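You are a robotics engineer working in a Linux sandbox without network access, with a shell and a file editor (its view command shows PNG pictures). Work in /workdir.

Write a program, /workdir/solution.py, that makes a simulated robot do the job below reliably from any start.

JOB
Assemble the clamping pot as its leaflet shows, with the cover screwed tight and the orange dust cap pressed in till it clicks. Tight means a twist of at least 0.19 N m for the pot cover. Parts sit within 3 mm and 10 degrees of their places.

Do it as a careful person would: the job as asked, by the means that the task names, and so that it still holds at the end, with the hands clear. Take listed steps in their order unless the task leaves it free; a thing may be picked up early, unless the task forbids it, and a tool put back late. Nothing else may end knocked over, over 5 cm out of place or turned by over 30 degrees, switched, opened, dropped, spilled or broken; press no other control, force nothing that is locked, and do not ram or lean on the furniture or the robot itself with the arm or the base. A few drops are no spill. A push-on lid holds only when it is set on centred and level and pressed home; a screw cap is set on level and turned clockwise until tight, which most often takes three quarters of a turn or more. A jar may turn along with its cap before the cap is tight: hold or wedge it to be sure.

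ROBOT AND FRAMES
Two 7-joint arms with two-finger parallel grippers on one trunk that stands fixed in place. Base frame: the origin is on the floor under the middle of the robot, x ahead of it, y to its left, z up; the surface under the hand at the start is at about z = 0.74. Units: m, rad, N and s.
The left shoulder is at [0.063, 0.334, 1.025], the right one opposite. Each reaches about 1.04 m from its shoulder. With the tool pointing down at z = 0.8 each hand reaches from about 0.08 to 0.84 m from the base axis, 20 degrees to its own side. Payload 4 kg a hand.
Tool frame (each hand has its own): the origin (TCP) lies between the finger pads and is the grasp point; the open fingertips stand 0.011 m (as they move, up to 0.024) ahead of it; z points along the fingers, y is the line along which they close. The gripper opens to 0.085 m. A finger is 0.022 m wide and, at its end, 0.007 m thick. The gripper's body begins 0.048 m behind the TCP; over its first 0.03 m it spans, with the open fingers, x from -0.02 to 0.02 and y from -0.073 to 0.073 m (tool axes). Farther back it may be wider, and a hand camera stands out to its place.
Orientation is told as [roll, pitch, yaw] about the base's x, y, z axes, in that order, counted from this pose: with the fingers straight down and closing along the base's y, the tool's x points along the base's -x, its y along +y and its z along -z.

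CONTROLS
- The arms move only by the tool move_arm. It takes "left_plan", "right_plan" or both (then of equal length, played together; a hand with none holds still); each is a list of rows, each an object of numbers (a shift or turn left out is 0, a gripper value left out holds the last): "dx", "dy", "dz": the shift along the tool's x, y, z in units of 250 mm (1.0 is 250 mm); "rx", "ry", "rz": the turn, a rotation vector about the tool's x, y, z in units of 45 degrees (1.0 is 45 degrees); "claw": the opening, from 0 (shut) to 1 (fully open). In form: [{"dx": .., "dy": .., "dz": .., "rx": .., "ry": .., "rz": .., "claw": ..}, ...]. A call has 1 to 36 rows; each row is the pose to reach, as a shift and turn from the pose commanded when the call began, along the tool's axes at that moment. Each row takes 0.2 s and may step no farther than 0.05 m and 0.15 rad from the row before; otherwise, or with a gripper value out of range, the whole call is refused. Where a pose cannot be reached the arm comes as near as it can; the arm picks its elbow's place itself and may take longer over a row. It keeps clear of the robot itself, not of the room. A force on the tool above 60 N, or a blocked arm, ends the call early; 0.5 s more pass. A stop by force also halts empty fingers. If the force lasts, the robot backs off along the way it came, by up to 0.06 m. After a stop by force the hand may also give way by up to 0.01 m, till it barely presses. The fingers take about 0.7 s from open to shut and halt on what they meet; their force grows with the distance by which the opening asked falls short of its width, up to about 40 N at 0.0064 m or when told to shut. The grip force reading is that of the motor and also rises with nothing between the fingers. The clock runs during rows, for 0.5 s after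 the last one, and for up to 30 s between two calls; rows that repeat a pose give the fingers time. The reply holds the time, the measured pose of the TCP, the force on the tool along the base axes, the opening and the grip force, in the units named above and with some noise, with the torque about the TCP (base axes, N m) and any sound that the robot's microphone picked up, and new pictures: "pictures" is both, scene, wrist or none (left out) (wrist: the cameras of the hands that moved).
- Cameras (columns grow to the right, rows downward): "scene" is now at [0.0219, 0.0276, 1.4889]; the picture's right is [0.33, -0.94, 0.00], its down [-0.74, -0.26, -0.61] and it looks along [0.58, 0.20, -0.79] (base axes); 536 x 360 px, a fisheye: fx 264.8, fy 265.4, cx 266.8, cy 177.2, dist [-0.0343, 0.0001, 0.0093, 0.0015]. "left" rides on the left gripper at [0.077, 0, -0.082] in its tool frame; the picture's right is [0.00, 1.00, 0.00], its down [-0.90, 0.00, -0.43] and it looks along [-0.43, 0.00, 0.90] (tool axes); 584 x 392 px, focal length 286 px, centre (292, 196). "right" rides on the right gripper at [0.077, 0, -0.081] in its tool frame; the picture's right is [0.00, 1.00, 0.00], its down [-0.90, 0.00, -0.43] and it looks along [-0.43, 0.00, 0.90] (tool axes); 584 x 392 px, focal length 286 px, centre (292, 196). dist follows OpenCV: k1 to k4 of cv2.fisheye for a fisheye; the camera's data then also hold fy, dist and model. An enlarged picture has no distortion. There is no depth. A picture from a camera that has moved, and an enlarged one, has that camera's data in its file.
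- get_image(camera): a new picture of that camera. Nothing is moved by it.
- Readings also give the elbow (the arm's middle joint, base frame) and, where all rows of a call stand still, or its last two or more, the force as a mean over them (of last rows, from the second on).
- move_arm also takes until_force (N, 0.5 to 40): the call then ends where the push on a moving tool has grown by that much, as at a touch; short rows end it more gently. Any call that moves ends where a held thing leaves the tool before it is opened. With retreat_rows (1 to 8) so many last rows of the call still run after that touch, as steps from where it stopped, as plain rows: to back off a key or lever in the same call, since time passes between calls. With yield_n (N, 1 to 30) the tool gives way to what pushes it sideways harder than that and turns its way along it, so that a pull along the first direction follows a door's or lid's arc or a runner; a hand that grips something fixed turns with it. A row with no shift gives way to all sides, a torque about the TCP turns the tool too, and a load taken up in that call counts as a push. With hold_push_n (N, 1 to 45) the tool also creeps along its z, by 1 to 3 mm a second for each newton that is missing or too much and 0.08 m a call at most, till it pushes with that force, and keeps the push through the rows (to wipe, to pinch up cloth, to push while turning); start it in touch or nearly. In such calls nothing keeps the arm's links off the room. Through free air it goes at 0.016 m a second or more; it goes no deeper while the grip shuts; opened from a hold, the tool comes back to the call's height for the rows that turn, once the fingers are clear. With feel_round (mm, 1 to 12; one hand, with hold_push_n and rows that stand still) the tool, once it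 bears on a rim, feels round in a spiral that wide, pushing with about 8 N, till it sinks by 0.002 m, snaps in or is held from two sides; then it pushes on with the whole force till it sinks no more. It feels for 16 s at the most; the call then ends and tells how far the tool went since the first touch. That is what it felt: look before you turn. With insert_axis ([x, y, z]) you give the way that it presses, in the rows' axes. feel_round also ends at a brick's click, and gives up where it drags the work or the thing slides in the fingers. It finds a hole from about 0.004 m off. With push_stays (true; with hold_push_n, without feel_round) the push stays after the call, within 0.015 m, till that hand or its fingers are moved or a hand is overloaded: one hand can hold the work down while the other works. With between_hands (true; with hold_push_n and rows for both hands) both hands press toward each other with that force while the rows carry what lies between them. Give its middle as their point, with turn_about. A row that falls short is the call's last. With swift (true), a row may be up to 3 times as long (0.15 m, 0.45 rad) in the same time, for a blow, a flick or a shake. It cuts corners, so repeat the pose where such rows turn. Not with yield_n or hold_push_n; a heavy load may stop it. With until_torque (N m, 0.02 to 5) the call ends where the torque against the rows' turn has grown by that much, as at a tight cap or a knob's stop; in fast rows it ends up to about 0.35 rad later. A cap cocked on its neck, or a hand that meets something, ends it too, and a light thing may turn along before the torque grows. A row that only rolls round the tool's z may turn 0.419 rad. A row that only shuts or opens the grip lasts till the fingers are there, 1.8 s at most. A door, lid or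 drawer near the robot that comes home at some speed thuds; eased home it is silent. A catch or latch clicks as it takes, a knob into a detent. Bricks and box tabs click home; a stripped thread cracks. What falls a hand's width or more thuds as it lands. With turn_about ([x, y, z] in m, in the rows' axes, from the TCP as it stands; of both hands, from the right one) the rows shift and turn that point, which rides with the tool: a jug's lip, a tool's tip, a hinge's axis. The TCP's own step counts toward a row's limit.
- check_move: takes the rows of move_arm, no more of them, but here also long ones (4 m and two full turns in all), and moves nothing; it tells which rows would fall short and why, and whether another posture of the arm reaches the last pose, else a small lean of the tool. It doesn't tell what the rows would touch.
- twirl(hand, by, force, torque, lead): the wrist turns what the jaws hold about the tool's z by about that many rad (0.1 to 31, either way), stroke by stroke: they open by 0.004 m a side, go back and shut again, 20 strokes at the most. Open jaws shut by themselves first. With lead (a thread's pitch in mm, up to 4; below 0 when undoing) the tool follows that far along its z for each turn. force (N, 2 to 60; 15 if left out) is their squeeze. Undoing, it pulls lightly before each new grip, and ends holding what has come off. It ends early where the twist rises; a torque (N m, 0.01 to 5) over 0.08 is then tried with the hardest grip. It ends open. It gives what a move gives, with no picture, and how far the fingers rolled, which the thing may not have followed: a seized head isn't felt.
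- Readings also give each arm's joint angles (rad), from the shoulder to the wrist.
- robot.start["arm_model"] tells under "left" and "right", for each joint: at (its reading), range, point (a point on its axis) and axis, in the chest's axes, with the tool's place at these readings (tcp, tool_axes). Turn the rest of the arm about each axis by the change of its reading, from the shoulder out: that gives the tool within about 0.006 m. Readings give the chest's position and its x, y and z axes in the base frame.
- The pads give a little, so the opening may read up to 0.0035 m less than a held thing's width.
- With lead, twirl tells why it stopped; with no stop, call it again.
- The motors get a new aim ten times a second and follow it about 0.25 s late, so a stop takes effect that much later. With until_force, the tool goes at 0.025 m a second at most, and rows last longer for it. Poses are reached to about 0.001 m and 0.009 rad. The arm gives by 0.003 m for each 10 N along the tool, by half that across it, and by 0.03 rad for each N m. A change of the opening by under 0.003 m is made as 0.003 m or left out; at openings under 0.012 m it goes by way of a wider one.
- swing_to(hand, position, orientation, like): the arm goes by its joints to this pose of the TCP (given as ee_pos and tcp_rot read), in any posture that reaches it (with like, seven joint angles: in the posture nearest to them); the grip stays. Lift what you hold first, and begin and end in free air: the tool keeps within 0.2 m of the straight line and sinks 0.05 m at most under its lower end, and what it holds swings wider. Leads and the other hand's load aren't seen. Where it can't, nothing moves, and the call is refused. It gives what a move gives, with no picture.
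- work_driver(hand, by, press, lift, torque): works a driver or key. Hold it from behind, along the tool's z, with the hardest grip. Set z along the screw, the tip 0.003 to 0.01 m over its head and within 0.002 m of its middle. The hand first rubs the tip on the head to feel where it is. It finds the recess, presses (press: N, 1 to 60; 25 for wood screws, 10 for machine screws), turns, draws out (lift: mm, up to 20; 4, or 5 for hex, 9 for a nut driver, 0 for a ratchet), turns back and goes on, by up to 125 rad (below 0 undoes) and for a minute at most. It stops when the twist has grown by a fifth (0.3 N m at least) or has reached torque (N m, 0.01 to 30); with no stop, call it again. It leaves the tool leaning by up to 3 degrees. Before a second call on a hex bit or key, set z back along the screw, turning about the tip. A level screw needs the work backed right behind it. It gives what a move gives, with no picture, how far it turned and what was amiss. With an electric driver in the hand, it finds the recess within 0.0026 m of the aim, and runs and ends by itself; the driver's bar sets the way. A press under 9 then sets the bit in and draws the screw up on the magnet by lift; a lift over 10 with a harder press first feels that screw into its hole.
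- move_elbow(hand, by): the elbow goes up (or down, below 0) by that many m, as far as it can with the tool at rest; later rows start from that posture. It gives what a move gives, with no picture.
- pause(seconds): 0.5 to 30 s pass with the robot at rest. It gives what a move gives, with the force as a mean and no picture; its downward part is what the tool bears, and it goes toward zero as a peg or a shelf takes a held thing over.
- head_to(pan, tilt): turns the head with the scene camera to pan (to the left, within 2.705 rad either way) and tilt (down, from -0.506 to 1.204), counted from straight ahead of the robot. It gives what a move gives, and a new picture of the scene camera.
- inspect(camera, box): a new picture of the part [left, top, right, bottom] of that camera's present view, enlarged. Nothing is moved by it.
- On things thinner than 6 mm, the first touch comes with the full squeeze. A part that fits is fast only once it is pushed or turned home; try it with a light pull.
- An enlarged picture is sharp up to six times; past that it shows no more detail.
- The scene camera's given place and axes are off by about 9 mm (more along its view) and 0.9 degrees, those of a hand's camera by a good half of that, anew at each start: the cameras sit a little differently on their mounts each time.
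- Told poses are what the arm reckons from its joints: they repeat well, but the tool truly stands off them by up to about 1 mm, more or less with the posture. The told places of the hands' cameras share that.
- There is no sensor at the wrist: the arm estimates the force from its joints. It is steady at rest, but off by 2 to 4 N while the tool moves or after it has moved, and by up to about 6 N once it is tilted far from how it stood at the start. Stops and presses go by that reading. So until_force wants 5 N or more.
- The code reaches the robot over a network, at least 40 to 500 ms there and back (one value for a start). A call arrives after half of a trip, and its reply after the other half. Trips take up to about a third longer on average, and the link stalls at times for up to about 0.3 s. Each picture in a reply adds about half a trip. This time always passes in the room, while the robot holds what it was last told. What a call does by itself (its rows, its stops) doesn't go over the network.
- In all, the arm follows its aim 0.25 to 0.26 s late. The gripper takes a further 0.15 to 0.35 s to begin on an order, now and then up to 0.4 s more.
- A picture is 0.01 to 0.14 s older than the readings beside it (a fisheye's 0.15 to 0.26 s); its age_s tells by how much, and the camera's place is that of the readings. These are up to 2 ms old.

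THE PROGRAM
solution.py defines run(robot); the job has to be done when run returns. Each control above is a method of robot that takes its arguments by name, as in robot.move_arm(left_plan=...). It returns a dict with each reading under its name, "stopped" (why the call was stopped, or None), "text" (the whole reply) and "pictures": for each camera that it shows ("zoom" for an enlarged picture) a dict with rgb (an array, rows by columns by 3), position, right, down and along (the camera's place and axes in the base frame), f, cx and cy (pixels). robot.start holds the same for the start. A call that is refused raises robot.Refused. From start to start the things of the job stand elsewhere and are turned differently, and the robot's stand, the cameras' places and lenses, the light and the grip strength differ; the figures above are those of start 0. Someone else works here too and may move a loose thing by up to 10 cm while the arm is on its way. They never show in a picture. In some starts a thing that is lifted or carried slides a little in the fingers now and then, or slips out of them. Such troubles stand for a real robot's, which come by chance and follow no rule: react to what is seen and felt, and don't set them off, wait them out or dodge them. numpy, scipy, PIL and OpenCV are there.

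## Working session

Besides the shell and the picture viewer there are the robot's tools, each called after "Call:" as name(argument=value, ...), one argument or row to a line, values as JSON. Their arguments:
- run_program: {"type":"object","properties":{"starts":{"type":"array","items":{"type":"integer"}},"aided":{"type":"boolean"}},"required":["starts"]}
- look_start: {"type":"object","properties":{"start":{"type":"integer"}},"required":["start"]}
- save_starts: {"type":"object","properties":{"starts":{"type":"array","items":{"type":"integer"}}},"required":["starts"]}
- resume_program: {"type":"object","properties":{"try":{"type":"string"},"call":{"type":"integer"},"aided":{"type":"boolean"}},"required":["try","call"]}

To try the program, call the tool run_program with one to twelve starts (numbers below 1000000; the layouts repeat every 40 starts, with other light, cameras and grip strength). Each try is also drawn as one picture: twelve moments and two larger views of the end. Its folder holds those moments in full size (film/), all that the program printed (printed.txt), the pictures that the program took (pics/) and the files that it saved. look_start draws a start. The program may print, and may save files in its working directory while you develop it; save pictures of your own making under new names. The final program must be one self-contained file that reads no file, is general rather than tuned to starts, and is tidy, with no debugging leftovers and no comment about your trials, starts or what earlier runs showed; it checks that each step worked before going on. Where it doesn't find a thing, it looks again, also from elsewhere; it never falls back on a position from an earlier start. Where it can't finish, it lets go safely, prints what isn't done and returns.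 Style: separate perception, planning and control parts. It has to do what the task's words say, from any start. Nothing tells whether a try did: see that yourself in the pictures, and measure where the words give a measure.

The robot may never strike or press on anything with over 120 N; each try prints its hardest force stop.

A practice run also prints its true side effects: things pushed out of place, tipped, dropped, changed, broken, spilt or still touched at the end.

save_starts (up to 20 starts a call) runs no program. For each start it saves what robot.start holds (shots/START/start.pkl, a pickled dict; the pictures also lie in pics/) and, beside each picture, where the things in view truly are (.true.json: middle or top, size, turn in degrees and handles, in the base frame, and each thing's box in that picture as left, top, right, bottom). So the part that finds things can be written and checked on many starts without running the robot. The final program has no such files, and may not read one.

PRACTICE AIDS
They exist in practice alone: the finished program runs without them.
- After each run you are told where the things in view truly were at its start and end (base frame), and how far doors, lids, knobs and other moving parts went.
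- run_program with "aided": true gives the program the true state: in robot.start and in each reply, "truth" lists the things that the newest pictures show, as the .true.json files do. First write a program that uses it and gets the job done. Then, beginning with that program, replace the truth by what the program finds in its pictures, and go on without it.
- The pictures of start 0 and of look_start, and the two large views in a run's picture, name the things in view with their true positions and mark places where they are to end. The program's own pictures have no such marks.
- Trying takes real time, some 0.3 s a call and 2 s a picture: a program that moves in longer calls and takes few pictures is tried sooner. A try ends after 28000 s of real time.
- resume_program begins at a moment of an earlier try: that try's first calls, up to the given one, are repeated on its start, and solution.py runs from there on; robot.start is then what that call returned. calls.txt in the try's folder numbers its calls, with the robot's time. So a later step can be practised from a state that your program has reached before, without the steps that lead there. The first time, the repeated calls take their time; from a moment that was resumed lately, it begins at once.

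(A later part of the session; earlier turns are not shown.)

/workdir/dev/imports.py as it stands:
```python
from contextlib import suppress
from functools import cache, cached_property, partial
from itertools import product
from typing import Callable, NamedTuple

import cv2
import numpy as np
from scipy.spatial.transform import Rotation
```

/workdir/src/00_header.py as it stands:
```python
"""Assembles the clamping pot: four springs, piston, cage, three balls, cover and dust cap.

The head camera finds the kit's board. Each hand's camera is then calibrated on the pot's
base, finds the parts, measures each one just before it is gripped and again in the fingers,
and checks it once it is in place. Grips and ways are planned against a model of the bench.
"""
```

```bash
cd /workdir && ls && cat build.sh && wc -l src/* && ls runs | tail -20
```

```text
build.sh
cal_r0.pkl
dev
dist.py
exp.sh
fit1.py
fitlib.py
lib2.py
lib_explore.py
logm.py
mont.py
pics
runs
shots
solution.py
src
start0
v
#!/bin/bash
cd /workdir
{ cat src/00_header.py dev/imports.py; for f in src/[1-9]*.py; do [ $f = src/10_geometry.py ] && printf '\n' || printf '\n\n'; cat $f; done; [ "$1" = final ] || cat dev/wrap.py; } > solution.py
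python -c "import ast;ast.parse(open('/workdir/solution.py').read())" && wc -l solution.py
    7 src/00_header.py
  107 src/10_geometry.py
  186 src/15_kit.py
  249 src/20_vision.py
  399 src/25_finding.py
  433 src/30_planning.py
  144 src/40_control.py
  459 src/50_job.py
 1984 total
034_start49
034_start52
034_start61
034_start62
034_start74
034_start75
035_start5
036_start5
037_start5
038_start5
039_start5
040_start5
041_start5
042_start5
043_start45
044_start45
045_start5
046_start5
047_start5
048_start5
```

```bash
cd /workdir && cat src/00_header.py dev/imports.py src/10_geometry.py src/15_kit.py src/20_vision.py
```

```text
"""Assembles the clamping pot: four springs, piston, cage, three balls, cover and dust cap.

The head camera finds the kit's board. Each hand's camera is then calibrated on the pot's
base, finds the parts, measures each one just before it is gripped and again in the fingers,
and checks it once it is in place. Grips and ways are planned against a model of the bench.
"""

from contextlib import suppress
from functools import cache, cached_property, partial
from itertools import product
from typing import Callable, NamedTuple

import cv2
import numpy as np
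from scipy.spatial.transform import Rotation
# ======================================================================================
# Geometry
# ======================================================================================

UP = np.array([0.0, 0.0, 1.0])
POINTING_DOWN = np.diag([-1.0, 1.0, -1.0])


def turn(vector):
    """Rotation matrix of a rotation vector."""
    return cv2.Rodrigues(np.array(vector, float))[0]


def wrap(angle, period=2 * np.pi):
    return (angle + period / 2) % period - period / 2


def unit(vector):
    return np.asarray(vector, float) / (np.linalg.norm(vector, axis=-1, keepdims=True) + 1e-12)


def heading(angle):
    return np.array([np.cos(angle), np.sin(angle), 0.0])


def bearing(vector):
    return float(np.arctan2(vector[1], vector[0]))


def gap(a, b):
    """Distance of two points as seen from above."""
    return float(np.hypot(a[0] - b[0], a[1] - b[1]))


def cross(a, b):
    return np.array([a[1] * b[2] - a[2] * b[1], a[2] * b[0] - a[0] * b[2], a[0] * b[1] - a[1] * b[0]])


def arc_between(a, b):
    """Rotation vector of the shortest turn from direction a to direction b."""
    across = cross(a, b)
    return unit(across) * np.arctan2(np.linalg.norm(across), np.dot(a, b))


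def angle_between(axes, other):
    """Angle of the turn from one set of axes to another."""
    return float(np.arccos(min(1.0, max(-1.0, (np.sum(axes * other) - 1) / 2))))


def attitude(yaw, pitch=0.0):
    """Tool axes; the camera looks towards `yaw`, and a positive pitch lifts its side."""
    return turn([0, 0, yaw]) @ turn([0, pitch, 0]) @ POINTING_DOWN


def tipped(tilt, yaw):
    """Axes whose z leans from the vertical towards `yaw`."""
    return turn(tilt * heading(yaw + np.pi / 2))


def lean_and_yaw(axes):
    """Splits tool axes into a lean from the vertical (rotation vector) and a yaw."""
    lean = arc_between(-UP, axes[:, 2])
    return lean, bearing((turn(-lean) @ axes @ POINTING_DOWN)[:, 0])


class Pose:
    """A rigid placement: origin p and axes R."""

    def __init__(self, p=(0.0, 0.0, 0.0), R=None):
        self.p = np.array(p, float)
        self.R = np.eye(3) if R is None else np.array(R, float)

    def __matmul__(self, other):
        return Pose(self.p + self.R @ other.p, self.R @ other.R)

    def inverse(self):
        return Pose(-self.R.T @ self.p, self.R.T)

    def apply(self, points):
        return np.asarray(points, float) @ self.R.T + self.p

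    def local(self, points):
        return (np.asarray(points, float) - self.p) @ self.R

    def shifted(self, by):
        return Pose(self.p + by, self.R)

    def raised(self, by):
        return self.shifted(UP * by)

    def at_height(self, z):
        return self.raised(z - self.p[2])

    @property
    def axis(self):
        return self.R[:, 2]

    @property
    def yaw(self):
        return bearing(self.R[:, 0])

    @property
    def tilt(self):
        """Angle between the z axis and the vertical, whichever way it points."""
        return float(np.arccos(min(1.0, abs(self.R[2, 2]))))


# ======================================================================================
# The kit: shapes and measures
# ======================================================================================

MM = 0.001
TABLE_TOP = 0.740
BOARD_TOP = TABLE_TOP + 8 * MM
LEAFLET_WIDTH, LEAFLET_HEIGHT = 0.43, 0.265


class Prism(NamedTuple):
    """An upright box with rounded corners; with no half sides it is a cylinder."""

    low: float
    high: float
    radius: float = 0.0
    half: tuple = (0.0, 0.0)
    at: tuple = (0.0, 0.0)
    yaw: float = 0.0

    def aside(self, points):
        """Signed distance of points from the prism as seen from above."""
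        x, y = points[..., 0] - self.at[0], points[..., 1] - self.at[1]
        cos, sin = np.cos(self.yaw), np.sin(self.yaw)
        u, v = abs(cos * x + sin * y) - self.half[0], abs(cos * y - sin * x) - self.half[1]
        outside = np.hypot(np.maximum(u, 0), np.maximum(v, 0))
        return outside + np.minimum(np.maximum(u, v), 0) - self.radius

    def holds(self, points, depth):
        z = points[..., 2]
        return (self.aside(points) < -depth) & (z > self.low + depth) & (z < self.high - depth)

    def placed(self, pose):
        """An upright prism round this one, once it is moved to the pose (exact if that is level)."""
        ends = pose.apply([[*self.at, self.low], [*self.at, self.high]])
        sag = self.radius * np.sin(pose.tilt)
        heights = ends[:, 2].min() - sag, ends[:, 2].max() + sag
        middle = tuple(ends[:, :2].mean(0))
        if pose.tilt < 0.01:
            return Prism(*heights, self.radius, self.half, middle, self.yaw + pose.yaw)
        rounding = self.radius * np.cos(pose.tilt)
        half = gap(*ends) / 2, self.radius - rounding
        return Prism(*heights, rounding, half, middle, bearing(pose.axis))


def cylinder(radius, low, high, at=(0, 0)):
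    """A cylinder from measures in mm."""
    return Prism(low * MM, high * MM, radius * MM, at=(at[0] * MM, at[1] * MM))


def box(half, low, high, at=(0, 0)):
    """A box from measures in mm."""
    return Prism(low * MM, high * MM, 0.0, (half[0] * MM, half[1] * MM), (at[0] * MM, at[1] * MM))


def circle(radius, z, at=(0, 0)):
    """Points and tangents along a circular edge, from measures in mm."""
    angles = np.linspace(0, 2 * np.pi, 24 + int(1.4 * radius), endpoint=False)
    outward = np.stack([np.cos(angles), np.sin(angles), 0 * angles], axis=1)
    return np.stack([(radius * outward + [*at, z]) * MM, np.cross(UP, outward)])


def rectangle(half, z, at=(0, 0), per_side=16):
    """Points and tangents along the edges of a level rectangle, from measures in mm."""
    corners = np.array([(1, 1, 0), (-1, 1, 0), (-1, -1, 0), (1, -1, 0)]) * [*half, 0] + [*at, z]
    sides = [np.linspace(corners[k - 1], corners[k], per_side, endpoint=False) * MM for k in range(4)]
    return np.hstack([np.stack([side, unit(np.gradient(side, axis=0))]) for side in sides])


class Shape:
    """A solid body, the hollows in it, and the sharp edges that a camera can find on it."""

    def __init__(self, body, edges, hollows=()):
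        self.body, self.edges, self.hollows = body, np.hstack(edges), hollows

    def edges_from(self, eye, up):
        return self.edges

    def outline(self, pose, eye):
        """Points and tangents of the edges that can be seen from `eye`, in the shape's axes."""
        eye = pose.local(eye)
        edges = self.edges_from(eye, UP @ pose.R)
        steps = np.array([1, 2, 4, 7, 10, 14, 19, 25, 35]) * MM
        sight = edges[0] + steps[:, None, None] * unit(eye - edges[0])
        hidden = np.any([prism.holds(sight, 0.15 * MM) for prism in self.body], axis=(0, 1))
        return edges[:, ~hidden]


class Part(Shape):
    """A loose, round part. Its origin is its middle and its z axis is its axis.

    `grip` is its width where it is held (mm). `tips` gives the heights (mm) at which the
    fingertips may stand on it, each with a cost for how poorly they then hold.
    """

    def __init__(self, name, body, edges, grip, tips, hollows=()):
        super().__init__(body, edges, hollows)
        self.name, self.grip, self.tips = name, grip * MM, tips
        self.radius = max(prism.radius for prism in body)
        self.half_height = max(prism.high for prism in body)
        self.small = self.radius < 10 * MM
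        self.ledge = max((prism.high for prism in body if prism.radius > self.grip / 2 + MM), default=-self.half_height)
        self.rims = [np.vstack([circle(prism.radius / MM, z / MM)[0] for z in prism[:2]]) for prism in body]
        self.surface = np.vstack(self.rims)

    def stance(self, axes):
        """The height of the middle over a level support, for the part turned like this."""
        return -float((self.surface @ axes[2]).min())


class Ball(Part):
    """A mirror ball. Its edges are its contour and the image of the horizon on it."""

    def edges_from(self, eye, up):
        sight = unit(eye)
        ring = self.edges[0] / self.radius
        contour = ring @ turn(arc_between(UP, sight)).T
        horizon = unit(sight + ring @ turn(arc_between(UP, up)).T - 0.15 * up)
        loops = [np.stack([loop, np.roll(loop, 1, 0) - np.roll(loop, -1, 0)]) for loop in (contour, horizon)]
        return np.hstack(loops) * self.radius

    def outline(self, pose, eye):
        return self.edges_from(pose.local(eye), UP @ pose.R)


CORNERS = np.array([(1, 1), (-1, 1), (-1, -1), (1, -1)])
SPRING_POCKETS = 15 * CORNERS
BALL_POCKETS = [20.1 * heading(k * 2 * np.pi / 3)[:2] for k in range(3)]
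PINS = 44 * CORNERS[1::2]
RACKS = [((17, 87.5), (45, 212.5)), ((13, 65), (-5, 215)), ((20, 20), (-85, -150))]

# The base and the board share their origin: the middle of the base's underside.
BASE = Shape(
    body=[box((55, 55), 0, 11.5), cylinder(33, 11, 21), cylinder(31.4, 11, 22), cylinder(7.5, 22, 46.5),
          cylinder(6, 22, 48)],
    edges=[rectangle((55, 55), 0.3), rectangle((55.1, 55.1), 11.2), circle(31.4, 22.2), circle(6, 48),
           *(circle(7, 21.9, at) for at in SPRING_POCKETS), *(circle(3, 11.4, at) for at in PINS)],
    hollows=[cylinder(7, 13, 22, at) for at in SPRING_POCKETS],
)
BOARD_SLAB = box((149, 339), -8, 0, (-30, 0))
BOARD = Shape(
    body=[BOARD_SLAB, *(box(half, 0, 12, at) for half, at in RACKS)],
    edges=[rectangle(half, 11.9, at) for half, at in RACKS],
    hollows=[*(cylinder(7, 4, 12, (45, 145 + 45 * k)) for k in range(4)),
             *(cylinder(6, 8, 12, (-5, 170 + 45 * k)) for k in range(3)), cylinder(10.6, 4, 12, (-85, -150))],
)

SPRING = Part(
    "spring", [cylinder(6, -11, 11)],
    [circle(5.95, 9.5), circle(5.95, -9.5), circle(5.2, 11), circle(5.2, -11)],
    grip=12, tips={2.5: 0, 4.5: 1.5, 6.5: 4},
)
PISTON = Part(
    "piston", [cylinder(28.3, -8.5, 2.4), cylinder(11.2, 2, 7.5), cylinder(10.2, 2, 8.5)],
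    [circle(28.35, 2.5), circle(8.25, 8.5), circle(10.25, 8.6), circle(11.3, 3)],
    grip=56, tips={-6: 0, -4: 1.2, -2.5: 3},
)
CAGE = Part(
    "cage", [cylinder(28.8, -5.5, 4.9), cylinder(28.3, -5.5, 5.5)],
    [circle(28.4, 5.5), circle(11.9, 5.5), *(circle(6.8, 5.5, at) for at in BALL_POCKETS)],
    grip=58, tips={-3: 0, -0.5: 1.2, 1.5: 3}, hollows=[cylinder(6.8, -1.5, 5.5, at) for at in BALL_POCKETS],
)
BALL = Ball("ball", [cylinder(6, -6, 6)], [circle(6, 0)], grip=12, tips={-3: 0, -4.5: 1})
COVER = Part(
    "cover", [cylinder(38, -35, 19), cylinder(36, -35, 21), cylinder(24.9, 21, 35)],
    [circle(10.2, 35.2), circle(24.9, 35.2), circle(36.1, 21.2), circle(38.1, 18.8)],
    grip=51.5, tips={23.5: 0, 26: 1.5},
)
CAP = Part(
    "dust cap", [cylinder(8.7, -11.5, 0), cylinder(10, -9.7, 11.5), cylinder(11, -1, 10.5), cylinder(15, -3, -0.5)],
    [circle(10, 12), circle(11, 10.5), circle(15, -0.4), circle(15.15, -2.8), circle(10, -9.7)],
    grip=22, tips={2: 0, 4: 1.5},
)
# The angles from upright at which a part rests once it has fallen over.
FALLEN_TILTS = {SPRING: [np.radians(90)], CAP: [np.radians(53), np.radians(110)]}

# Where the middles of the parts belong (m): in the base's axes, the balls in the cage's.
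SPRING_SEATS = [Pose(np.r_[at, 24] * MM) for at in SPRING_POCKETS]
PISTON_SEAT = Pose([0, 0, 43.5 * MM])
CAGE_SEAT = Pose([0, 0, 51.5 * MM])
BALL_SEATS = [Pose(np.r_[at, 4.5] * MM) for at in BALL_POCKETS]
COVER_SET_ON = Pose([0, 0, 52 * MM])
COVER_SEAT = Pose([0, 0, 47 * MM])
CAP_SET_IN = Pose([0, 0, 87 * MM])
CAP_SEAT = Pose([0, 0, 85.5 * MM])
THREAD_PITCH_MM = 1.5
# ======================================================================================
# Perception: pictures, and fitting shapes to them
# ======================================================================================


class View:
    """One picture and the camera that took it."""

    def __init__(self, picture):
        axes = np.array([picture["right"], picture["down"], picture["along"]]).T
        self.camera = Pose(picture["position"], Rotation.from_matrix(axes).as_matrix())
        self.focal = np.array([picture["f"], picture.get("fy", picture["f"])])
        self.middle = np.array([picture["cx"], picture["cy"]]) - 0.5
        self.fisheye = picture.get("dist") if picture.get("model") == "fisheye" else None
        self.rgb = cv2.GaussianBlur(picture["rgb"].astype(np.float32), (0, 0), 0.7)
        self.size = np.array(self.rgb.shape[1::-1])

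    def pixels(self, seen):
        """Pixels of points given in the camera's own axes."""
        flat = seen[..., :2] / np.maximum(seen[..., 2:], 1e-3)
        if self.fisheye is not None:
            spread = np.linalg.norm(flat, axis=-1, keepdims=True) + 1e-9
            angle = np.arctan(spread)
            flat = flat / spread * angle * np.polyval([*self.fisheye[::-1], 1], angle**2)
        return flat * self.focal + self.middle

    def project(self, points):
        return self.pixels(self.camera.local(points))

    def scale(self, point):
        """Pixels per metre at a point."""
        return self.focal[0] / max(self.camera.local(point)[2], 0.01)

    def contains(self, pixels, margin=0.0):
        return np.all((pixels > margin) & (pixels < self.size - 1 - margin), axis=-1)

    def shows(self, point, radius):
        """Whether a round thing lies wholly in the picture."""
        return bool(self.contains(self.project(point), radius * self.scale(point)))

    @cached_property
    def bright(self):
        """The picture with its dark tones spread out."""
        return 16 * np.sqrt(self.rgb + 2)

    @cached_property
    def yellow(self):
        return has_colour(self.rgb, YELLOW).astype(np.uint8)

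    def silhouette(self, points, margin):
        """A mask of the convex hull of some points, grown by a margin."""
        hull = cv2.convexHull(np.round(self.project(points)).astype(np.int32))
        mask = cv2.fillConvexPoly(np.zeros(self.size[::-1], np.uint8), hull, 1)
        return cv2.polylines(mask, [hull], True, 1, 1 + int(2 * margin * self.scale(points[0])))

    def along_ray(self, point, z):
        """The point at height z that is seen at the same pixel."""
        ray = point - self.camera.p
        return self.camera.p + ray * (z - self.camera.p[2]) / ray[2]

    def ground_point(self, pixel, z):
        flat = (np.asarray(pixel) - self.middle) / self.focal
        return self.along_ray(self.camera.apply([*flat, 1.0]), z)


def sample(image, pixels):
    return cv2.remap(image, pixels.astype(np.float32), None, cv2.INTER_LINEAR, None, cv2.BORDER_REPLICATE)


def tints(rgb):
    """How much redder, and how much bluer, than green the pixels are (log ratios)."""
    red, green, blue = np.moveaxis(np.log(rgb + 10), -1, 0)
    return red - green, blue - green


def has_colour(rgb, colour):
    (least_red, most_red), (least_blue, most_blue) = colour
    red, blue = tints(rgb)
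    return (red > least_red) & (red < most_red) & (blue > least_blue) & (blue < most_blue)


YELLOW = (-0.08, 0.42), (-9, -0.42)
BRASS = (-0.1, 0.42), (-9, -0.1)
ORANGE = (0.45, 1.0), (-0.7, -0.1)
RED = (0.35, 9), (-0.3, 0.3)
BLUE = (-9, -0.12), (0.14, 9)
GREY = (-0.15, 0.15), (-0.14, 0.16)


class TopView:
    """A view redrawn as a map of a level plane, with x to the right and y downward."""

    def __init__(self, view, z, step, bounds=None):
        if bounds is None:
            corners = [view.ground_point(view.size * (corner + 1) / 2, z)[:2] for corner in CORNERS]
            corners = np.clip(corners, view.camera.p[:2] - 0.45, view.camera.p[:2] + 0.45)
            bounds = corners.min(0), corners.max(0)
        x, y = np.meshgrid(*(np.arange(low, high, step) for low, high in zip(*bounds)))
        self.step, self.points = step, np.stack([x, y, np.full_like(x, z)], axis=-1)
        pixels = view.project(self.points)
        self.valid = view.contains(pixels)
        self.rgb = sample(view.rgb, pixels)

    def read(self, image, points):
        """The values of a map at these places."""
        return sample(image.astype(np.float32), (points[..., :2] - self.points[0, 0, :2]) / self.step)

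    def spots(self, radius):
        """Offsets (m, as complex numbers) of the pixels round a place."""
        reach = int(radius / self.step) + 2
        line = np.arange(-reach, reach + 1) * self.step
        return line + 1j * line[:, None]

    def mean(self, image, inner, outer):
        """For each place, the mean of a map between two distances from it."""
        distance = abs(self.spots(outer))
        band = (distance >= inner) & (distance <= outer)
        return cv2.filter2D(image.astype(np.float32), -1, band / band.sum())

    def ring_likeness(self, radii, blur):
        """For each place, how much of circles with these radii lies on edges (0 to 1)."""
        tones = cv2.GaussianBlur(self.rgb, (0, 0), 0.8)
        slope = cv2.Sobel(tones, -1, 1, 0) + 1j * cv2.Sobel(tones, -1, 0, 1)
        field = (slope**2).sum(-1) * self.valid
        size = cv2.GaussianBlur(abs(field), (0, 0), blur / self.step) + 40.0**2
        spots = self.spots(max(radii))
        band = sum(np.exp(-((abs(spots) - radius) / self.step) ** 2) for radius in radii)
        rings = band / band.sum() * np.exp(2j * np.angle(spots))
        return sum(
            cv2.filter2D(cv2.GaussianBlur(part(field), (0, 0), blur / self.step) / size, -1, part(rings))
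            for part in (np.real, np.imag)
        )

    def peaks(self, score, least, spacing, most=6):
        """The highest places of a score, best first, no two closer than `spacing`."""
        score, found = np.where(self.valid, score, 0).astype(np.float32), []
        while len(found) < most and score.max() > least:
            row, column = np.unravel_index(score.argmax(), score.shape)
            found.append(self.points[row, column])
            cv2.circle(score, (int(column), int(row)), int(spacing / self.step), 0, -1)
        return found


class Match(NamedTuple):
    """Edge points of a shape, and where a view shows them."""

    view: View
    points: np.ndarray
    pixels: np.ndarray
    normals: np.ndarray
    expected: int

    def misses(self, seen):
        """Distances (m) of the points from their edges, for a pose in the camera's axes."""
        points = seen.apply(self.points)
        across = ((self.view.pixels(points) - self.pixels) * self.normals).sum(1)
        return across * points[:, 2] / self.view.focal[0]


def match_edges(view, shape, pose, reach):
    """Looks for an edge within `reach` of each visible edge point of the shape."""
    points, tangents = shape.outline(pose, view.camera.p)
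    shown = view.contains(view.project(pose.apply(points)), 3)
    points, tangents = points[shown], tangents[shown]
    if not len(points):
        return Match(view, points, np.zeros((0, 2)), np.zeros((0, 2)), 0)
    pixels = view.project(pose.apply(points))
    along = unit(view.project(pose.apply(points + 1e-4 * tangents)) - pixels)
    normals = along @ [[0, 1], [-1, 0]]
    reach = max(reach * view.scale(pose.p), 1.5)
    offsets = np.arange(-reach - 1, reach + 1.01, 0.5)
    lines = pixels[:, None] + offsets[:, None] * normals[:, None]
    profile = np.mean([sample(view.rgb, lines + k * along[:, None]) for k in (-1.5, 0, 1.5)], axis=0)
    steep = np.linalg.norm(profile[:, 2:] - profile[:, :-2], axis=2)
    before, here, after, offsets = steep[:, :-2], steep[:, 1:-1], steep[:, 2:], offsets[2:-2]
    merit = np.sqrt(here) * ((here >= before) & (here >= after) & (here > 2.5))
    best = np.arange(len(points)), np.argmax(merit * np.exp(-0.5 * (offsets / reach) ** 2), axis=1)
    bend = np.minimum(before[best] - 2 * here[best] + after[best], -1e-6)
    shift = offsets[best[1]] + 0.25 * (before[best] - after[best]) / bend
    found = merit[best] > 0
    return Match(view, points[found], (pixels + shift[:, None] * normals)[found], normals[found], len(points))


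def match_hull(view, shape, pose, reach):
    """Compares how far a shape, and the yellow within `reach` of it, extend in each direction."""
    points, normals = shape.edges[0], circle(8, 0)[1, :, :2]
    pixels = view.project(pose.apply(points))
    margin = reach + 2 / view.scale(pose.p)
    blob = cv2.findNonZero(view.yellow & view.silhouette(pose.apply(points), margin))
    if blob is None:
        return Match(view, points[:0], normals[:0], normals[:0], len(normals))
    hull = cv2.convexHull(blob)[:, 0]
    farthest = np.argmax(pixels @ normals.T, axis=0)
    seen = hull[np.argmax(hull @ normals.T, axis=0)]
    beyond = ((seen - pixels[farthest]) * normals).sum(1) / view.scale(pose.p)
    found = (beyond < reach + 0.7 / view.scale(pose.p)) & (beyond > -2 * reach) & view.contains(seen, 1)
    return Match(view, points[farthest][found], seen[found], normals[found], len(normals))


def match(view, shape, pose, reach):
    return (match_hull if shape is SPRING else match_edges)(view, shape, pose, reach)


def solve(misses, values, spread, tolerance, rounds=3):
    """Robust least squares; each value is drawn towards zero as its `spread` allows."""
    for _ in range(rounds):
        now = misses(values)
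        slopes = np.array([misses(values + 1e-6 * step) - now for step in np.eye(len(values))]) / 1e-6
        weighted = slopes * 0.1 / (tolerance**2 + now**2) / (1 + (now / tolerance / 2) ** 2)
        pull = 1 / np.square(spread)
        values = values - np.linalg.solve(weighted @ slopes.T + np.diag(pull), weighted @ now + pull * values)
    return values


def fit_pose(views, shape, guess, spread, reach, axes=np.eye(3)):
    """Moves a shape from a guessed pose until its edges lie on those in the views.

    `spread` tells how unsure the guess is, along and about the given axes. Returns the
    pose and the share of its edges that the worst view confirms.
    """

    def moved(values):
        return Pose(guess.p + axes @ values[:3], turn(axes @ values[3:]) @ guess.R)

    def misses(values):
        pose = moved(values)
        return np.concatenate([found.misses(found.view.camera.inverse() @ pose) for found in matches])

    values = np.zeros(6)
    for within in np.geomspace(reach, 0.5 * MM, 7):
        matches = [match(view, shape, moved(values), within) for view in views]
        values = solve(misses, values, np.add(spread, 1e-6), within / 3, rounds=2)
    return moved(values), min(agreement(view, shape, moved(values)) for view in views)


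def fit_leaning(views, part, guess, spread, reach):
    """Fits a disc that may lean on something. Of equally good fits, the one nearest the guess wins."""
    fits = [fit_pose(views, part, guess, [*spread, tilt, tilt, 0.1], reach) for tilt in (0, 0.15)]
    if 0.2 < max(quality for _, quality in fits) < 0.8:
        leaning = [Pose(guess.p, tipped(0.3, k * np.pi / 3) @ guess.R) for k in range(6)]
        fits += [fit_pose(views, part, pose, [*spread, 0.15, 0.15, 0.1], reach) for pose in leaning]
    return max(fits, key=lambda fit: fit[1] - 0.3 * np.linalg.norm(fit[0].axis - guess.axis))


def agreement(view, shape, pose):
    """The share of a shape's edges that the view shows where they should be."""
    found = match(view, shape, pose, 0.5 * MM)
    tolerance = (0.4 if shape is SPRING else 0.2) * MM + 0.5 / view.scale(pose.p)
    return np.sum(abs(found.misses(view.camera.inverse() @ pose)) < tolerance) / max(found.expected, 30)
```

```bash
cd /workdir && cat src/25_finding.py
```

```text
# ======================================================================================
# Perception: finding the board and the parts
# ======================================================================================


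def find_board(view):
    """The rough pose of the base, from the blue board in a picture of the head camera."""
    top = TopView(view, BOARD_TOP, 4 * MM, bounds=((0.1, -1.0), (1.3, 1.0)))
    blue = (has_colour(top.rgb, BLUE) & top.valid).astype(np.uint8)
    outline = largest_patch(top, cv2.morphologyEx(blue, cv2.MORPH_OPEN, np.ones((3, 3))))
    if outline is None:
        return None
    middle, sides, degrees = cv2.minAreaRect(outline)
    if not np.allclose(sorted(sides), 2 * np.array(BOARD_SLAB.half), atol=0.04):
        return None
    axes = turn(UP * wrap(np.radians(degrees + 90 * (sides[0] > sides[1])), np.pi))
    return Pose([*middle, BOARD_TOP] - axes @ [*BOARD_SLAB.at, 0], axes)


def find_leaflet(view, base):
    """Steps that cover the leaflet, which leans back behind the board, in the base's axes."""
    top = TopView(view, TABLE_TOP, 4 * MM, bounds=(base.p[:2] + (0.08, -0.6), base.p[:2] + (0.3, 0.3)))
    paper = (has_colour(top.rgb, GREY) & top.valid & (top.rgb.min(-1) > 110)).astype(np.uint8)
    outline = largest_patch(top, cv2.morphologyEx(paper, cv2.MORPH_CLOSE, np.ones((5, 5))))
    if outline is None or np.ptp(outline[:, 1]) < 0.15:
        return []
    foremost = [(outline[outline[:, 1] == y, 0].min(), y, 0.0) for y in np.unique(outline[:, 1])]
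    front = base.local(foremost)

    def on_line(yaw):
        beyond = front @ heading(yaw)
        return front[abs(beyond - np.median(beyond)) < 5 * MM]

    yaw = max(np.arange(-0.6, 0.6, 0.02), key=lambda yaw: len(on_line(yaw)))
    foot = on_line(yaw) @ turn(UP * yaw)
    half = 0.05, LEAFLET_WIDTH - np.ptp(foot[:, 1]) / 2
    middle = np.array([foot[:, 0].mean() + half[0], foot[:, 1].min() + np.ptp(foot[:, 1]) / 2, 0])
    return [
        Prism(0.0, LEAFLET_HEIGHT * (k + 1) / 5, 0.0, half, (turn(UP * yaw) @ (middle + [0.024 * k, 0, 0]))[:2], yaw)
        for k in range(5)
    ]


def largest_patch(top, mask):
    """The outline (x, y) of the largest patch of a mask, or None."""
    outlines = cv2.findContours(mask, cv2.RETR_EXTERNAL, cv2.CHAIN_APPROX_NONE)[0]
    if not outlines:
        return None
    columns, rows = max(outlines, key=cv2.contourArea)[:, 0].T
    return top.points[rows, columns, :2].astype(np.float32)


def find_base(view, rough):
    """The pose of the base as one close view shows it, or None."""
    top = TopView(view, BOARD_TOP + 22 * MM, MM)
    score = top.ring_likeness([32 * MM], 1.2 * MM) * top.mean(has_colour(top.rgb, GREY), 35 * MM, 50 * MM)
    fits = [
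        fit_pose([view], BASE, Pose(point, rough.R).at_height(BOARD_TOP), [5 * MM, 5 * MM, 0.01, 0.015, 0.015, 0.05],
                 4 * MM)
        for point in top.peaks(score, 0.25, 0.03, most=2)
    ]
    pose, quality = max(fits, key=lambda fit: fit[1], default=(None, 0))
    return pose if quality > 0.4 else None


def calibrate(views, poses):
    """Finds how a hand's camera sits askew on its mount, from views of the base taken all round.

    `poses` are the poses of the base that the single views show. Returns the correction of
    the camera, the pose of the base, and the share of its edges that the views then confirm.
    """
    guess = Pose(np.mean([pose.p for pose in poses], axis=0), turn(UP * poses[0].yaw)).at_height(BOARD_TOP)
    spread = [5 * MM, 5 * MM, 0.01, 0.01, 0.01, 0.01, 0.03, 0.03, 0.1]

    def unpack(values):
        return Pose(values[:3], turn(values[3:6])), guess @ Pose([*values[6:8], 0], turn(UP * values[8]))

    def misses(values):
        skew, base = unpack(values)
        return np.concatenate([found.misses((found.view.camera @ skew).inverse() @ base) for found in matches])

    values = np.zeros(9)
    for reach, tolerance in [(0.5, 20), (0.5, 2), (2, 0.7), (1, 0.3), (0.5, 0.2)]:
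        matches = [match(view, BASE, pose, reach * MM) for view, pose in zip(views, poses)]
        values = solve(misses, values, spread, tolerance * MM)
        skew, base = unpack(values)
        if tolerance < 10:
            poses = [view.camera @ (view.camera @ skew).inverse() @ base for view in views]
    return skew, base, np.mean([agreement(view, BASE, pose) for view, pose in zip(views, poses)])


class Sighting:
    """A part, and where it was last seen or put. One under an overhang has a level `way_in` to it."""

    def __init__(self, part, pose, quality=1.0, way_in=None):
        self.part, self.pose, self.quality, self.way_in = part, pose, quality, way_in

    def solids(self):
        return [prism.placed(self.pose) for prism in self.part.body]

    @property
    def lies(self):
        return self.part in FALLEN_TILTS and self.pose.tilt > np.pi / 4


class Bench:
    """What is known about the work place: its fixed things, the loose parts and the fitted ones.

    `clutter` stands for foreign things round the part in work, `misses` for grips that came to nothing.
    """

    def __init__(self, base, walls):
        self.base, self.walls = base, walls
        self.loose, self.fitted, self.clutter, self.misses = [], [], [], []

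    def with_moved(self, seen, there):
        """The bench as it would be with one loose part elsewhere."""
        bench = Bench(self.base, self.walls)
        bench.loose, bench.fitted = [other for other in self.loose if other is not seen] + [there], self.fitted
        return bench

    def riders(self, seen):
        """The loose parts that lie on a disc, except balls that are in the cage's pockets already."""
        pockets = [seen.pose @ seat for seat in BALL_SEATS] if seen.part is CAGE else []
        return [
            other for other in self.loose
            if other is not seen and not seen.part.small and gap(other.pose.p, seen.pose.p) < seen.part.radius
            and not (other.part is BALL and any(sits_in(other, pocket) for pocket in pockets))
        ]

    def remove(self, seen):
        """Forgets a loose part that is taken away, with all that it carries."""
        self.loose = [other for other in self.loose if gap(other.pose.p, seen.pose.p) > 0.9 * seen.part.radius]

    def solids(self, without=None, clutter=True):
        fixed = placed(BOARD.body + BASE.body + self.walls, self.base) + (self.clutter if clutter else [])
        return fixed + [prism for seen in self.loose + self.fitted if seen is not without for prism in seen.solids()]

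    def support(self, points, part):
        """The height of the surface that would bear a part with its middle over these points."""
        discs = [seen for seen in self.loose + self.fitted if not seen.part.small and seen.part is not part]
        bearers = [(BOARD, self.base), (BASE, self.base)] + [(seen.part, seen.pose) for seen in discs if part.small]
        level = np.full(np.shape(points)[:-1], TABLE_TOP)
        for shape, pose in bearers:
            tops = [np.where(solid.aside(points) < 0, solid.high, 0) for solid in placed(shape.body, pose)]
            surface = np.max(tops, axis=0)
            for hollow in placed(shape.hollows, pose) if part.small else []:
                surface = np.where(hollow.aside(points) < -3.5 * MM, hollow.low, surface)
            level = np.maximum(level, surface)
        return level

    def resting(self, view, point, part, axes=np.eye(3), above=0.0):
        """The pose of a part at rest whose middle, or a point `above` it, is seen at `point`."""
        levels = np.arange(TABLE_TOP + 0.1, TABLE_TOP - 2 * MM, -MM)
        ray = np.array([view.along_ray(point, z) for z in levels + part.stance(axes) + above])
        first = np.argmax(self.support(ray, part) > levels - 0.5 * MM)
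        return Pose(ray[first] - UP * above, axes)

    def update(self, view, level=BOARD_TOP):
        """Replaces what was known about the loose parts in a view by what it shows."""
        self.loose = [seen for seen in self.loose if not view.shows(seen.pose.p, seen.part.radius + 0.012)]
        shown = []
        for finder in (find_discs, find_springs, find_balls):
            for seen in finder(view, self, level):
                if any(same_thing(view, seen, other) for other in shown):
                    continue
                shown.append(seen)
                if not any(other.part is seen.part and same_thing(view, seen, other) for other in self.fitted):
                    self.loose = [other for other in self.loose if not same_thing(view, seen, other)] + [seen]
        return [seen for seen in shown if seen in self.loose]


def placed(prisms, pose):
    return [prism.placed(pose) for prism in prisms]


def same_thing(view, seen, other):
    """Whether two sightings are alike in size and lie on one line of sight."""
    smaller, larger = sorted((seen.part.radius, other.part.radius))
    apart = gap(view.along_ray(seen.pose.p, other.pose.p[2]), other.pose.p)
    return larger < 1.5 * smaller and apart < 1.4 * smaller


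# For each disc: the height of its face, the circles on it, its colour and where that shows (mm).
DISC_LOOKS = {
    CAGE: (5.5, [28.4, 12], BRASS, (13, 27)),
    PISTON: (2.5, [28.4], GREY, (13, 26)),
    COVER: (35, [25, 10.2], GREY, (12, 23)),
    CAP: (0, [15], ORANGE, (0, 12)),
}


def find_discs(view, bench, level):
    """Finds the cage, the piston, the cover and the dust cap by their round edges."""
    found = find_fallen_cap(view, bench, level)
    for part, (face, radii, colour, band) in DISC_LOOKS.items():
        top = TopView(view, level + part.half_height + face * MM, 0.8 * MM)
        tinted = top.mean(has_colour(top.rgb, colour), *np.multiply(band, MM)) > (0.15 if part is CAGE else 0.7)
        score = top.ring_likeness(np.multiply(radii, MM), 1.5 * MM) * tinted
        for point in top.peaks(score, 0.2, part.radius, most=3):
            axes = cage_axes(top, point) if part is CAGE else np.eye(3)
            pose, quality = fit_leaning([view], part, Pose(point - UP * face * MM, axes), [6 * MM, 6 * MM, 8 * MM], 4 * MM)
            if quality > 0.6 and view.shows(pose.p, part.radius / 2):
                found.append(Sighting(part, pose, quality))
    return sorted(found, key=lambda seen: (seen.part is not CAGE, -seen.quality))


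def cage_axes(top, middle):
    """How the cage with its middle here is turned, by where its three pockets are."""
    pockets = top.ring_likeness([6.8 * MM], MM)
    turns = [turn(UP * yaw) for yaw in np.arange(0, 2 * np.pi / 3, 0.04)]
    places = np.array([[middle + axes @ seat.p for seat in BALL_SEATS] for axes in turns])
    return turns[np.argmax(top.read(pockets, places).sum(1))]


CAP_ATTITUDES = [np.eye(3)] + [tipped(tilt, k * np.pi / 15) for tilt, k in product(FALLEN_TILTS[CAP], range(30))]


def find_fallen_cap(view, bench, level):
    """Finds the dust cap lying on its side, by the shape of an orange patch and then by its edges."""
    top, orange = TopView(view, level + 14 * MM, MM), has_colour(view.rgb, ORANGE)
    for point in top.peaks(top.mean(has_colour(top.rgb, ORANGE), 0, 17 * MM), 0.45, 0.03, most=1):
        guesses = [slide(view, bench, CAP, orange, bench.resting(view, point, CAP, axes)) for axes in CAP_ATTITUDES]
        fits = [
            (*fit_pose([view], CAP, guess, [MM, MM, MM, 0.05, 0.05, 0.1], 1.5 * MM), overlap)
            for guess, overlap in sorted(guesses, key=lambda pair: -pair[1])[:6]
        ]
        pose, quality, overlap = max(fits, key=lambda fit: fit[1] + 2 * fit[2])
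        seen = Sighting(CAP, pose, quality)
        if seen.lies and quality > 0.4 and overlap > 0.8 and view.shows(pose.p, CAP.radius):
            return [seen]
    return []


SPRING_ATTITUDES = [np.eye(3)] + [tipped(np.pi / 2, k * np.pi / 12) for k in range(12)]


def find_springs(view, bench, level):
    """Finds the springs, standing or lying, by the shape of the yellow patches."""
    _, labels = cv2.connectedComponents(view.yellow)
    cut_off = np.r_[labels[0], labels[-1], labels[:, 0], labels[:, -1]]
    yellow = view.yellow & ~np.isin(labels, cut_off)
    for seen in bench.loose + bench.fitted:
        if seen.part is CAGE:
            yellow[view.silhouette(seen.pose.apply(CAGE.surface), MM) > 0] = 0
    found = []
    for _ in range(10):
        _, labels, stats, middles = cv2.connectedComponentsWithStats(yellow)
        if len(stats) < 2:
            break
        patch = 1 + np.argmax(stats[1:, cv2.CC_STAT_AREA])
        point = view.ground_point(middles[patch], level + 0.01)
        if stats[patch, cv2.CC_STAT_AREA] < (6 * MM * view.scale(point)) ** 2:
            break
        guesses = [bench.resting(view, point, SPRING, axes) for axes in SPRING_ATTITUDES]
        guess, overlap = max((slide(view, bench, SPRING, yellow, pose) for pose in guesses), key=lambda pair: pair[1])
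        pose, quality = fit_pose([view], SPRING, guess, [3 * MM, 3 * MM, MM, 0.03, 0.03, 0.2], 1.5 * MM)
        if overlap + quality > 0.6:
            found.append(Sighting(SPRING, pose, quality))
            yellow[view.silhouette(pose.apply(SPRING.surface), MM) > 0] = 0
        else:
            yellow[labels == patch] = 0
    return found


def slide(view, bench, part, mask, pose):
    """Slides a part's silhouette to where it best covers a mask; returns pose and overlap."""
    body, halo = (np.max([view.silhouette(pose.apply(rims), by) for rims in part.rims], axis=0) for by in (0, 2 * MM))
    bore = part is SPRING and np.logical_and(*(view.silhouette(pose.apply(circle(3.5, z)[0]), 0) for z in (-11, 11)))
    middle, reach = tuple(np.round(view.project(pose.p))), int((part.radius + 0.01) * view.scale(pose.p))
    pattern = cv2.getRectSubPix(np.float32(2.0 * body - halo - 2.0 * bore), (2 * reach + 1,) * 2, middle)
    window = cv2.getRectSubPix(np.float32(mask), (4 * reach + 1,) * 2, middle)
    _, overlap, _, corner = cv2.minMaxLoc(cv2.matchTemplate(window, pattern, cv2.TM_CCORR))
    point = view.ground_point(view.project(pose.p) + corner - reach, pose.p[2])
    return bench.resting(view, point, part, pose.R), overlap / max(np.sum(pattern > 0), 1)


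def find_balls(view, bench, level):
    """Finds the balls: a glint in the middle of a grey, round patch."""
    top = TopView(view, level + BALL.radius, 0.5 * MM)
    whiteness = top.rgb.min(-1)
    glint = top.mean(whiteness, 0, 1.1 * MM)
    around = cv2.dilate(glint, np.uint8(abs(abs(top.spots(4 * MM)) - 3.9 * MM) < 0.3 * MM))
    rounded = cv2.dilate(top.ring_likeness([4.6 * MM, 6 * MM], 0.5 * MM), np.ones((7, 7))) > 0.33
    grey = (top.mean(has_colour(top.rgb, GREY), 1.5 * MM, 3.2 * MM) > 0.85) & (glint > 120)
    pins = bench.base.apply(np.c_[PINS, [11.4, 11.4]] * MM)
    found = []
    for point in top.peaks((glint - around) / (glint + 30) * rounded * grey, 0.17, 8 * MM):
        if all(gap(view.along_ray(point, pin[2]), pin) > 4 * MM for pin in pins):
            guess = bench.resting(view, point, BALL)
            pose, quality = fit_pose([view], BALL, guess, [2 * MM, 2 * MM, 0, 0, 0, 0], 1.5 * MM)
            if quality > 0.35:
                found.append(Sighting(BALL, bench.resting(view, pose.p, BALL), quality))
    return found


def centre_ball(view, middle, along, across):
    """Shifts a ball by up to two vectors, either way, to where its contour shows best; returns place and contrast."""
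    steps = np.linspace(-1, 1, 33)
    places = np.array([middle + a * along + b * across for a, b in product(steps, steps)])
    facing = circle(1, 0)[0] @ turn(arc_between(UP, unit(view.camera.p - middle))).T
    inner, outer = (sample(view.bright, view.project(places[:, None] + radius * facing)) for radius in (5.4, 6.5))
    contrast = np.tanh(np.linalg.norm(inner - outer, axis=-1) / 30).mean(1)
    return places[contrast.argmax()], float(contrast.max())


def find_tucked_ball(view, bench, point):
    """Finds a ball in the shade near a point, in a view from low down: a grey glint in a dark disc."""
    size = view.scale(point) * MM
    tones = cv2.GaussianBlur(view.bright, (0, 0), 1.2 * size)
    whiteness = tones.min(-1)
    peaks = (whiteness == cv2.dilate(whiteness, np.ones((int(6 * size),) * 2))) & (np.ptp(tones, axis=-1) < 22)
    ring, found = circle(8.5, 0)[:1, :, :2] / MM * size, []
    for row, column in np.argwhere(peaks):
        glint = whiteness[row, column] - np.percentile(sample(whiteness, ring + [column, row]), 80)
        middle = view.ground_point([column, row], TABLE_TOP + BALL.radius)
        if glint > 20 and gap(middle, point) < 0.09:
            ahead = heading(bearing(middle - view.camera.p))
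            middle, contrast = centre_ball(view, middle, 10 * MM * ahead, 4 * MM * cross(UP, ahead))
            if contrast > 0.55 and bench.support(middle, BALL) == TABLE_TOP and view.shows(middle, BALL.radius):
                found.append(Sighting(BALL, Pose(middle), contrast, way_in=0.035 * ahead))
    return max(found, key=lambda seen: seen.quality, default=None)


def find_clutter(view, bench, seen):
    """Boxes that fence off the red and the bright grey things on the table round a part."""
    bounds = seen.pose.p[:2] - seen.part.radius - 0.04, seen.pose.p[:2] + seen.part.radius + 0.04
    top = TopView(view, TABLE_TOP + 12 * MM, MM, bounds)
    foreign = top.valid & (has_colour(top.rgb, RED) | has_colour(top.rgb, GREY) & (top.rgb.min(-1) > 130))
    for solid in bench.solids(clutter=False):
        foreign &= solid.aside(top.points) > 3 * MM
    points, boxes = top.points[cv2.morphologyEx(np.uint8(foreign), cv2.MORPH_OPEN, np.ones((4, 4))) > 0], []
    while len(points) and len(boxes) < 5:
        nearest = points[np.argmin(np.linalg.norm((points - seen.pose.p)[:, :2], axis=1))]
        away = bearing(nearest - seen.pose.p)
        boxes.append(Prism(TABLE_TOP, TABLE_TOP + 22 * MM, 0.0, (0.01, 0.015), (nearest + 0.01 * heading(away))[:2], away))
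        points = points[boxes[-1].aside(points) > 2 * MM]
    return boxes


def measure(from_above, close_up, bench, seen):
    """Refines a sighting from two directions. A part that is all but level on its support is made so."""
    part, views = seen.part, [from_above, close_up]
    spread = [3 * MM, 3 * MM, 4 * MM]
    if part.small:
        tilt = 0.15 if part is SPRING else 0.0
        pose, _ = fit_pose(views, part, seen.pose, [*spread, tilt, tilt, 0.1], 2.5 * MM)
    else:
        pose, _ = fit_leaning(views, part, seen.pose, spread, 2.5 * MM)
    axis = -pose.axis if pose.axis[2] < 0 else pose.axis
    level = unit(axis * [1, 1, 0]) if seen.lies else UP
    flat = Pose(pose.p, turn(arc_between(axis, level)) @ pose.R)
    flat = flat.at_height(float(bench.support(pose.p, part)) + part.stance(flat.R))
    if np.linalg.norm(axis - level) < (0.12 if part.small else 0.07) and abs(flat.p[2] - pose.p[2]) < 3 * MM:
        pose, _ = fit_pose(views, part, flat, [2 * MM, 2 * MM, 0, 0, 0, 0.1], MM)
    near, quality = fit_pose([close_up], part, pose, [MM, MM, 0, 0, 0, 0], MM)
    return Sighting(part, Pose((pose.p + near.p) / 2, pose.R), quality)


def measure_in_hand(view, part, tool, held):
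    """Where a part sits in the fingers, given where it was gripped; also returns the fit's quality."""
    gripped = tool @ held
    if part is BALL:
        middle, contrast = centre_ball(view, gripped.p, 5 * MM * tool.R[:, 0], 2.5 * MM * tool.R[:, 1])
        return Pose(tool.local(middle), held.R), contrast

    def best_fit(guesses, spread, reach):
        fits = [fit_pose([view], part, guess, spread, reach, tool.R) for guess in guesses]
        return max(fits, key=lambda fit: fit[1] - 20 * np.linalg.norm(fit[0].p - gripped.p))

    beside = [gripped.shifted(tool.R[:, :2] @ corner * 1.2 * MM) for corner in CORNERS]
    pose, quality = best_fit([gripped] + beside, [0.7 * MM, 0.7 * MM, 0.1 * MM, 0, 0, 0], 1.5 * MM)
    if quality < 0.75:
        sunk = [Pose(gripped.p - UP * depth * MM, turn(tilt * tool.R[:, 1]) @ gripped.R)
                for depth, tilt in product((0, 4, 8), (0, 0.3, -0.3))]
        slid, better = best_fit(sunk, [1.2 * MM, 1.2 * MM, 4 * MM, 0, 0.15, 0], 3 * MM)
        if better > quality + 0.2:
            pose, quality = slid, better
    return tool.inverse() @ pose, quality


def height_over(view, part, seat):
    """How high a part stands over its seat, from a slanting view; None if it isn't seen there."""
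    spread = [0.3 * MM, 0.3 * MM, 4 * MM, 0.05, 0.05, 0]
    fits = [fit_pose([view], part, seat.raised(by * MM), spread, 2.5 * MM) for by in (0, 4)]
    pose, quality = max(fits, key=lambda fit: fit[1])
    return pose.p[2] - seat.p[2] if quality > 0.4 else None


def between_pads(held):
    """A pose in the tool's axes as the closing pads leave it: centred and square between them."""
    square = turn(arc_between(held.axis, unit(held.axis * [1, 0, 1])))
    return Pose(held.p * [1, 0, 1], square @ held.R)


def sits_in(seen, seat):
    """Whether a part seen from above is in a seat."""
    askew = abs(wrap(seen.pose.yaw - seat.yaw, 2 * np.pi / 3)) if seen.part is CAGE else 0.0
    return gap(seen.pose.p, seat.p) < 2.6 * MM and seen.pose.tilt < 0.12 and askew < 0.14
```

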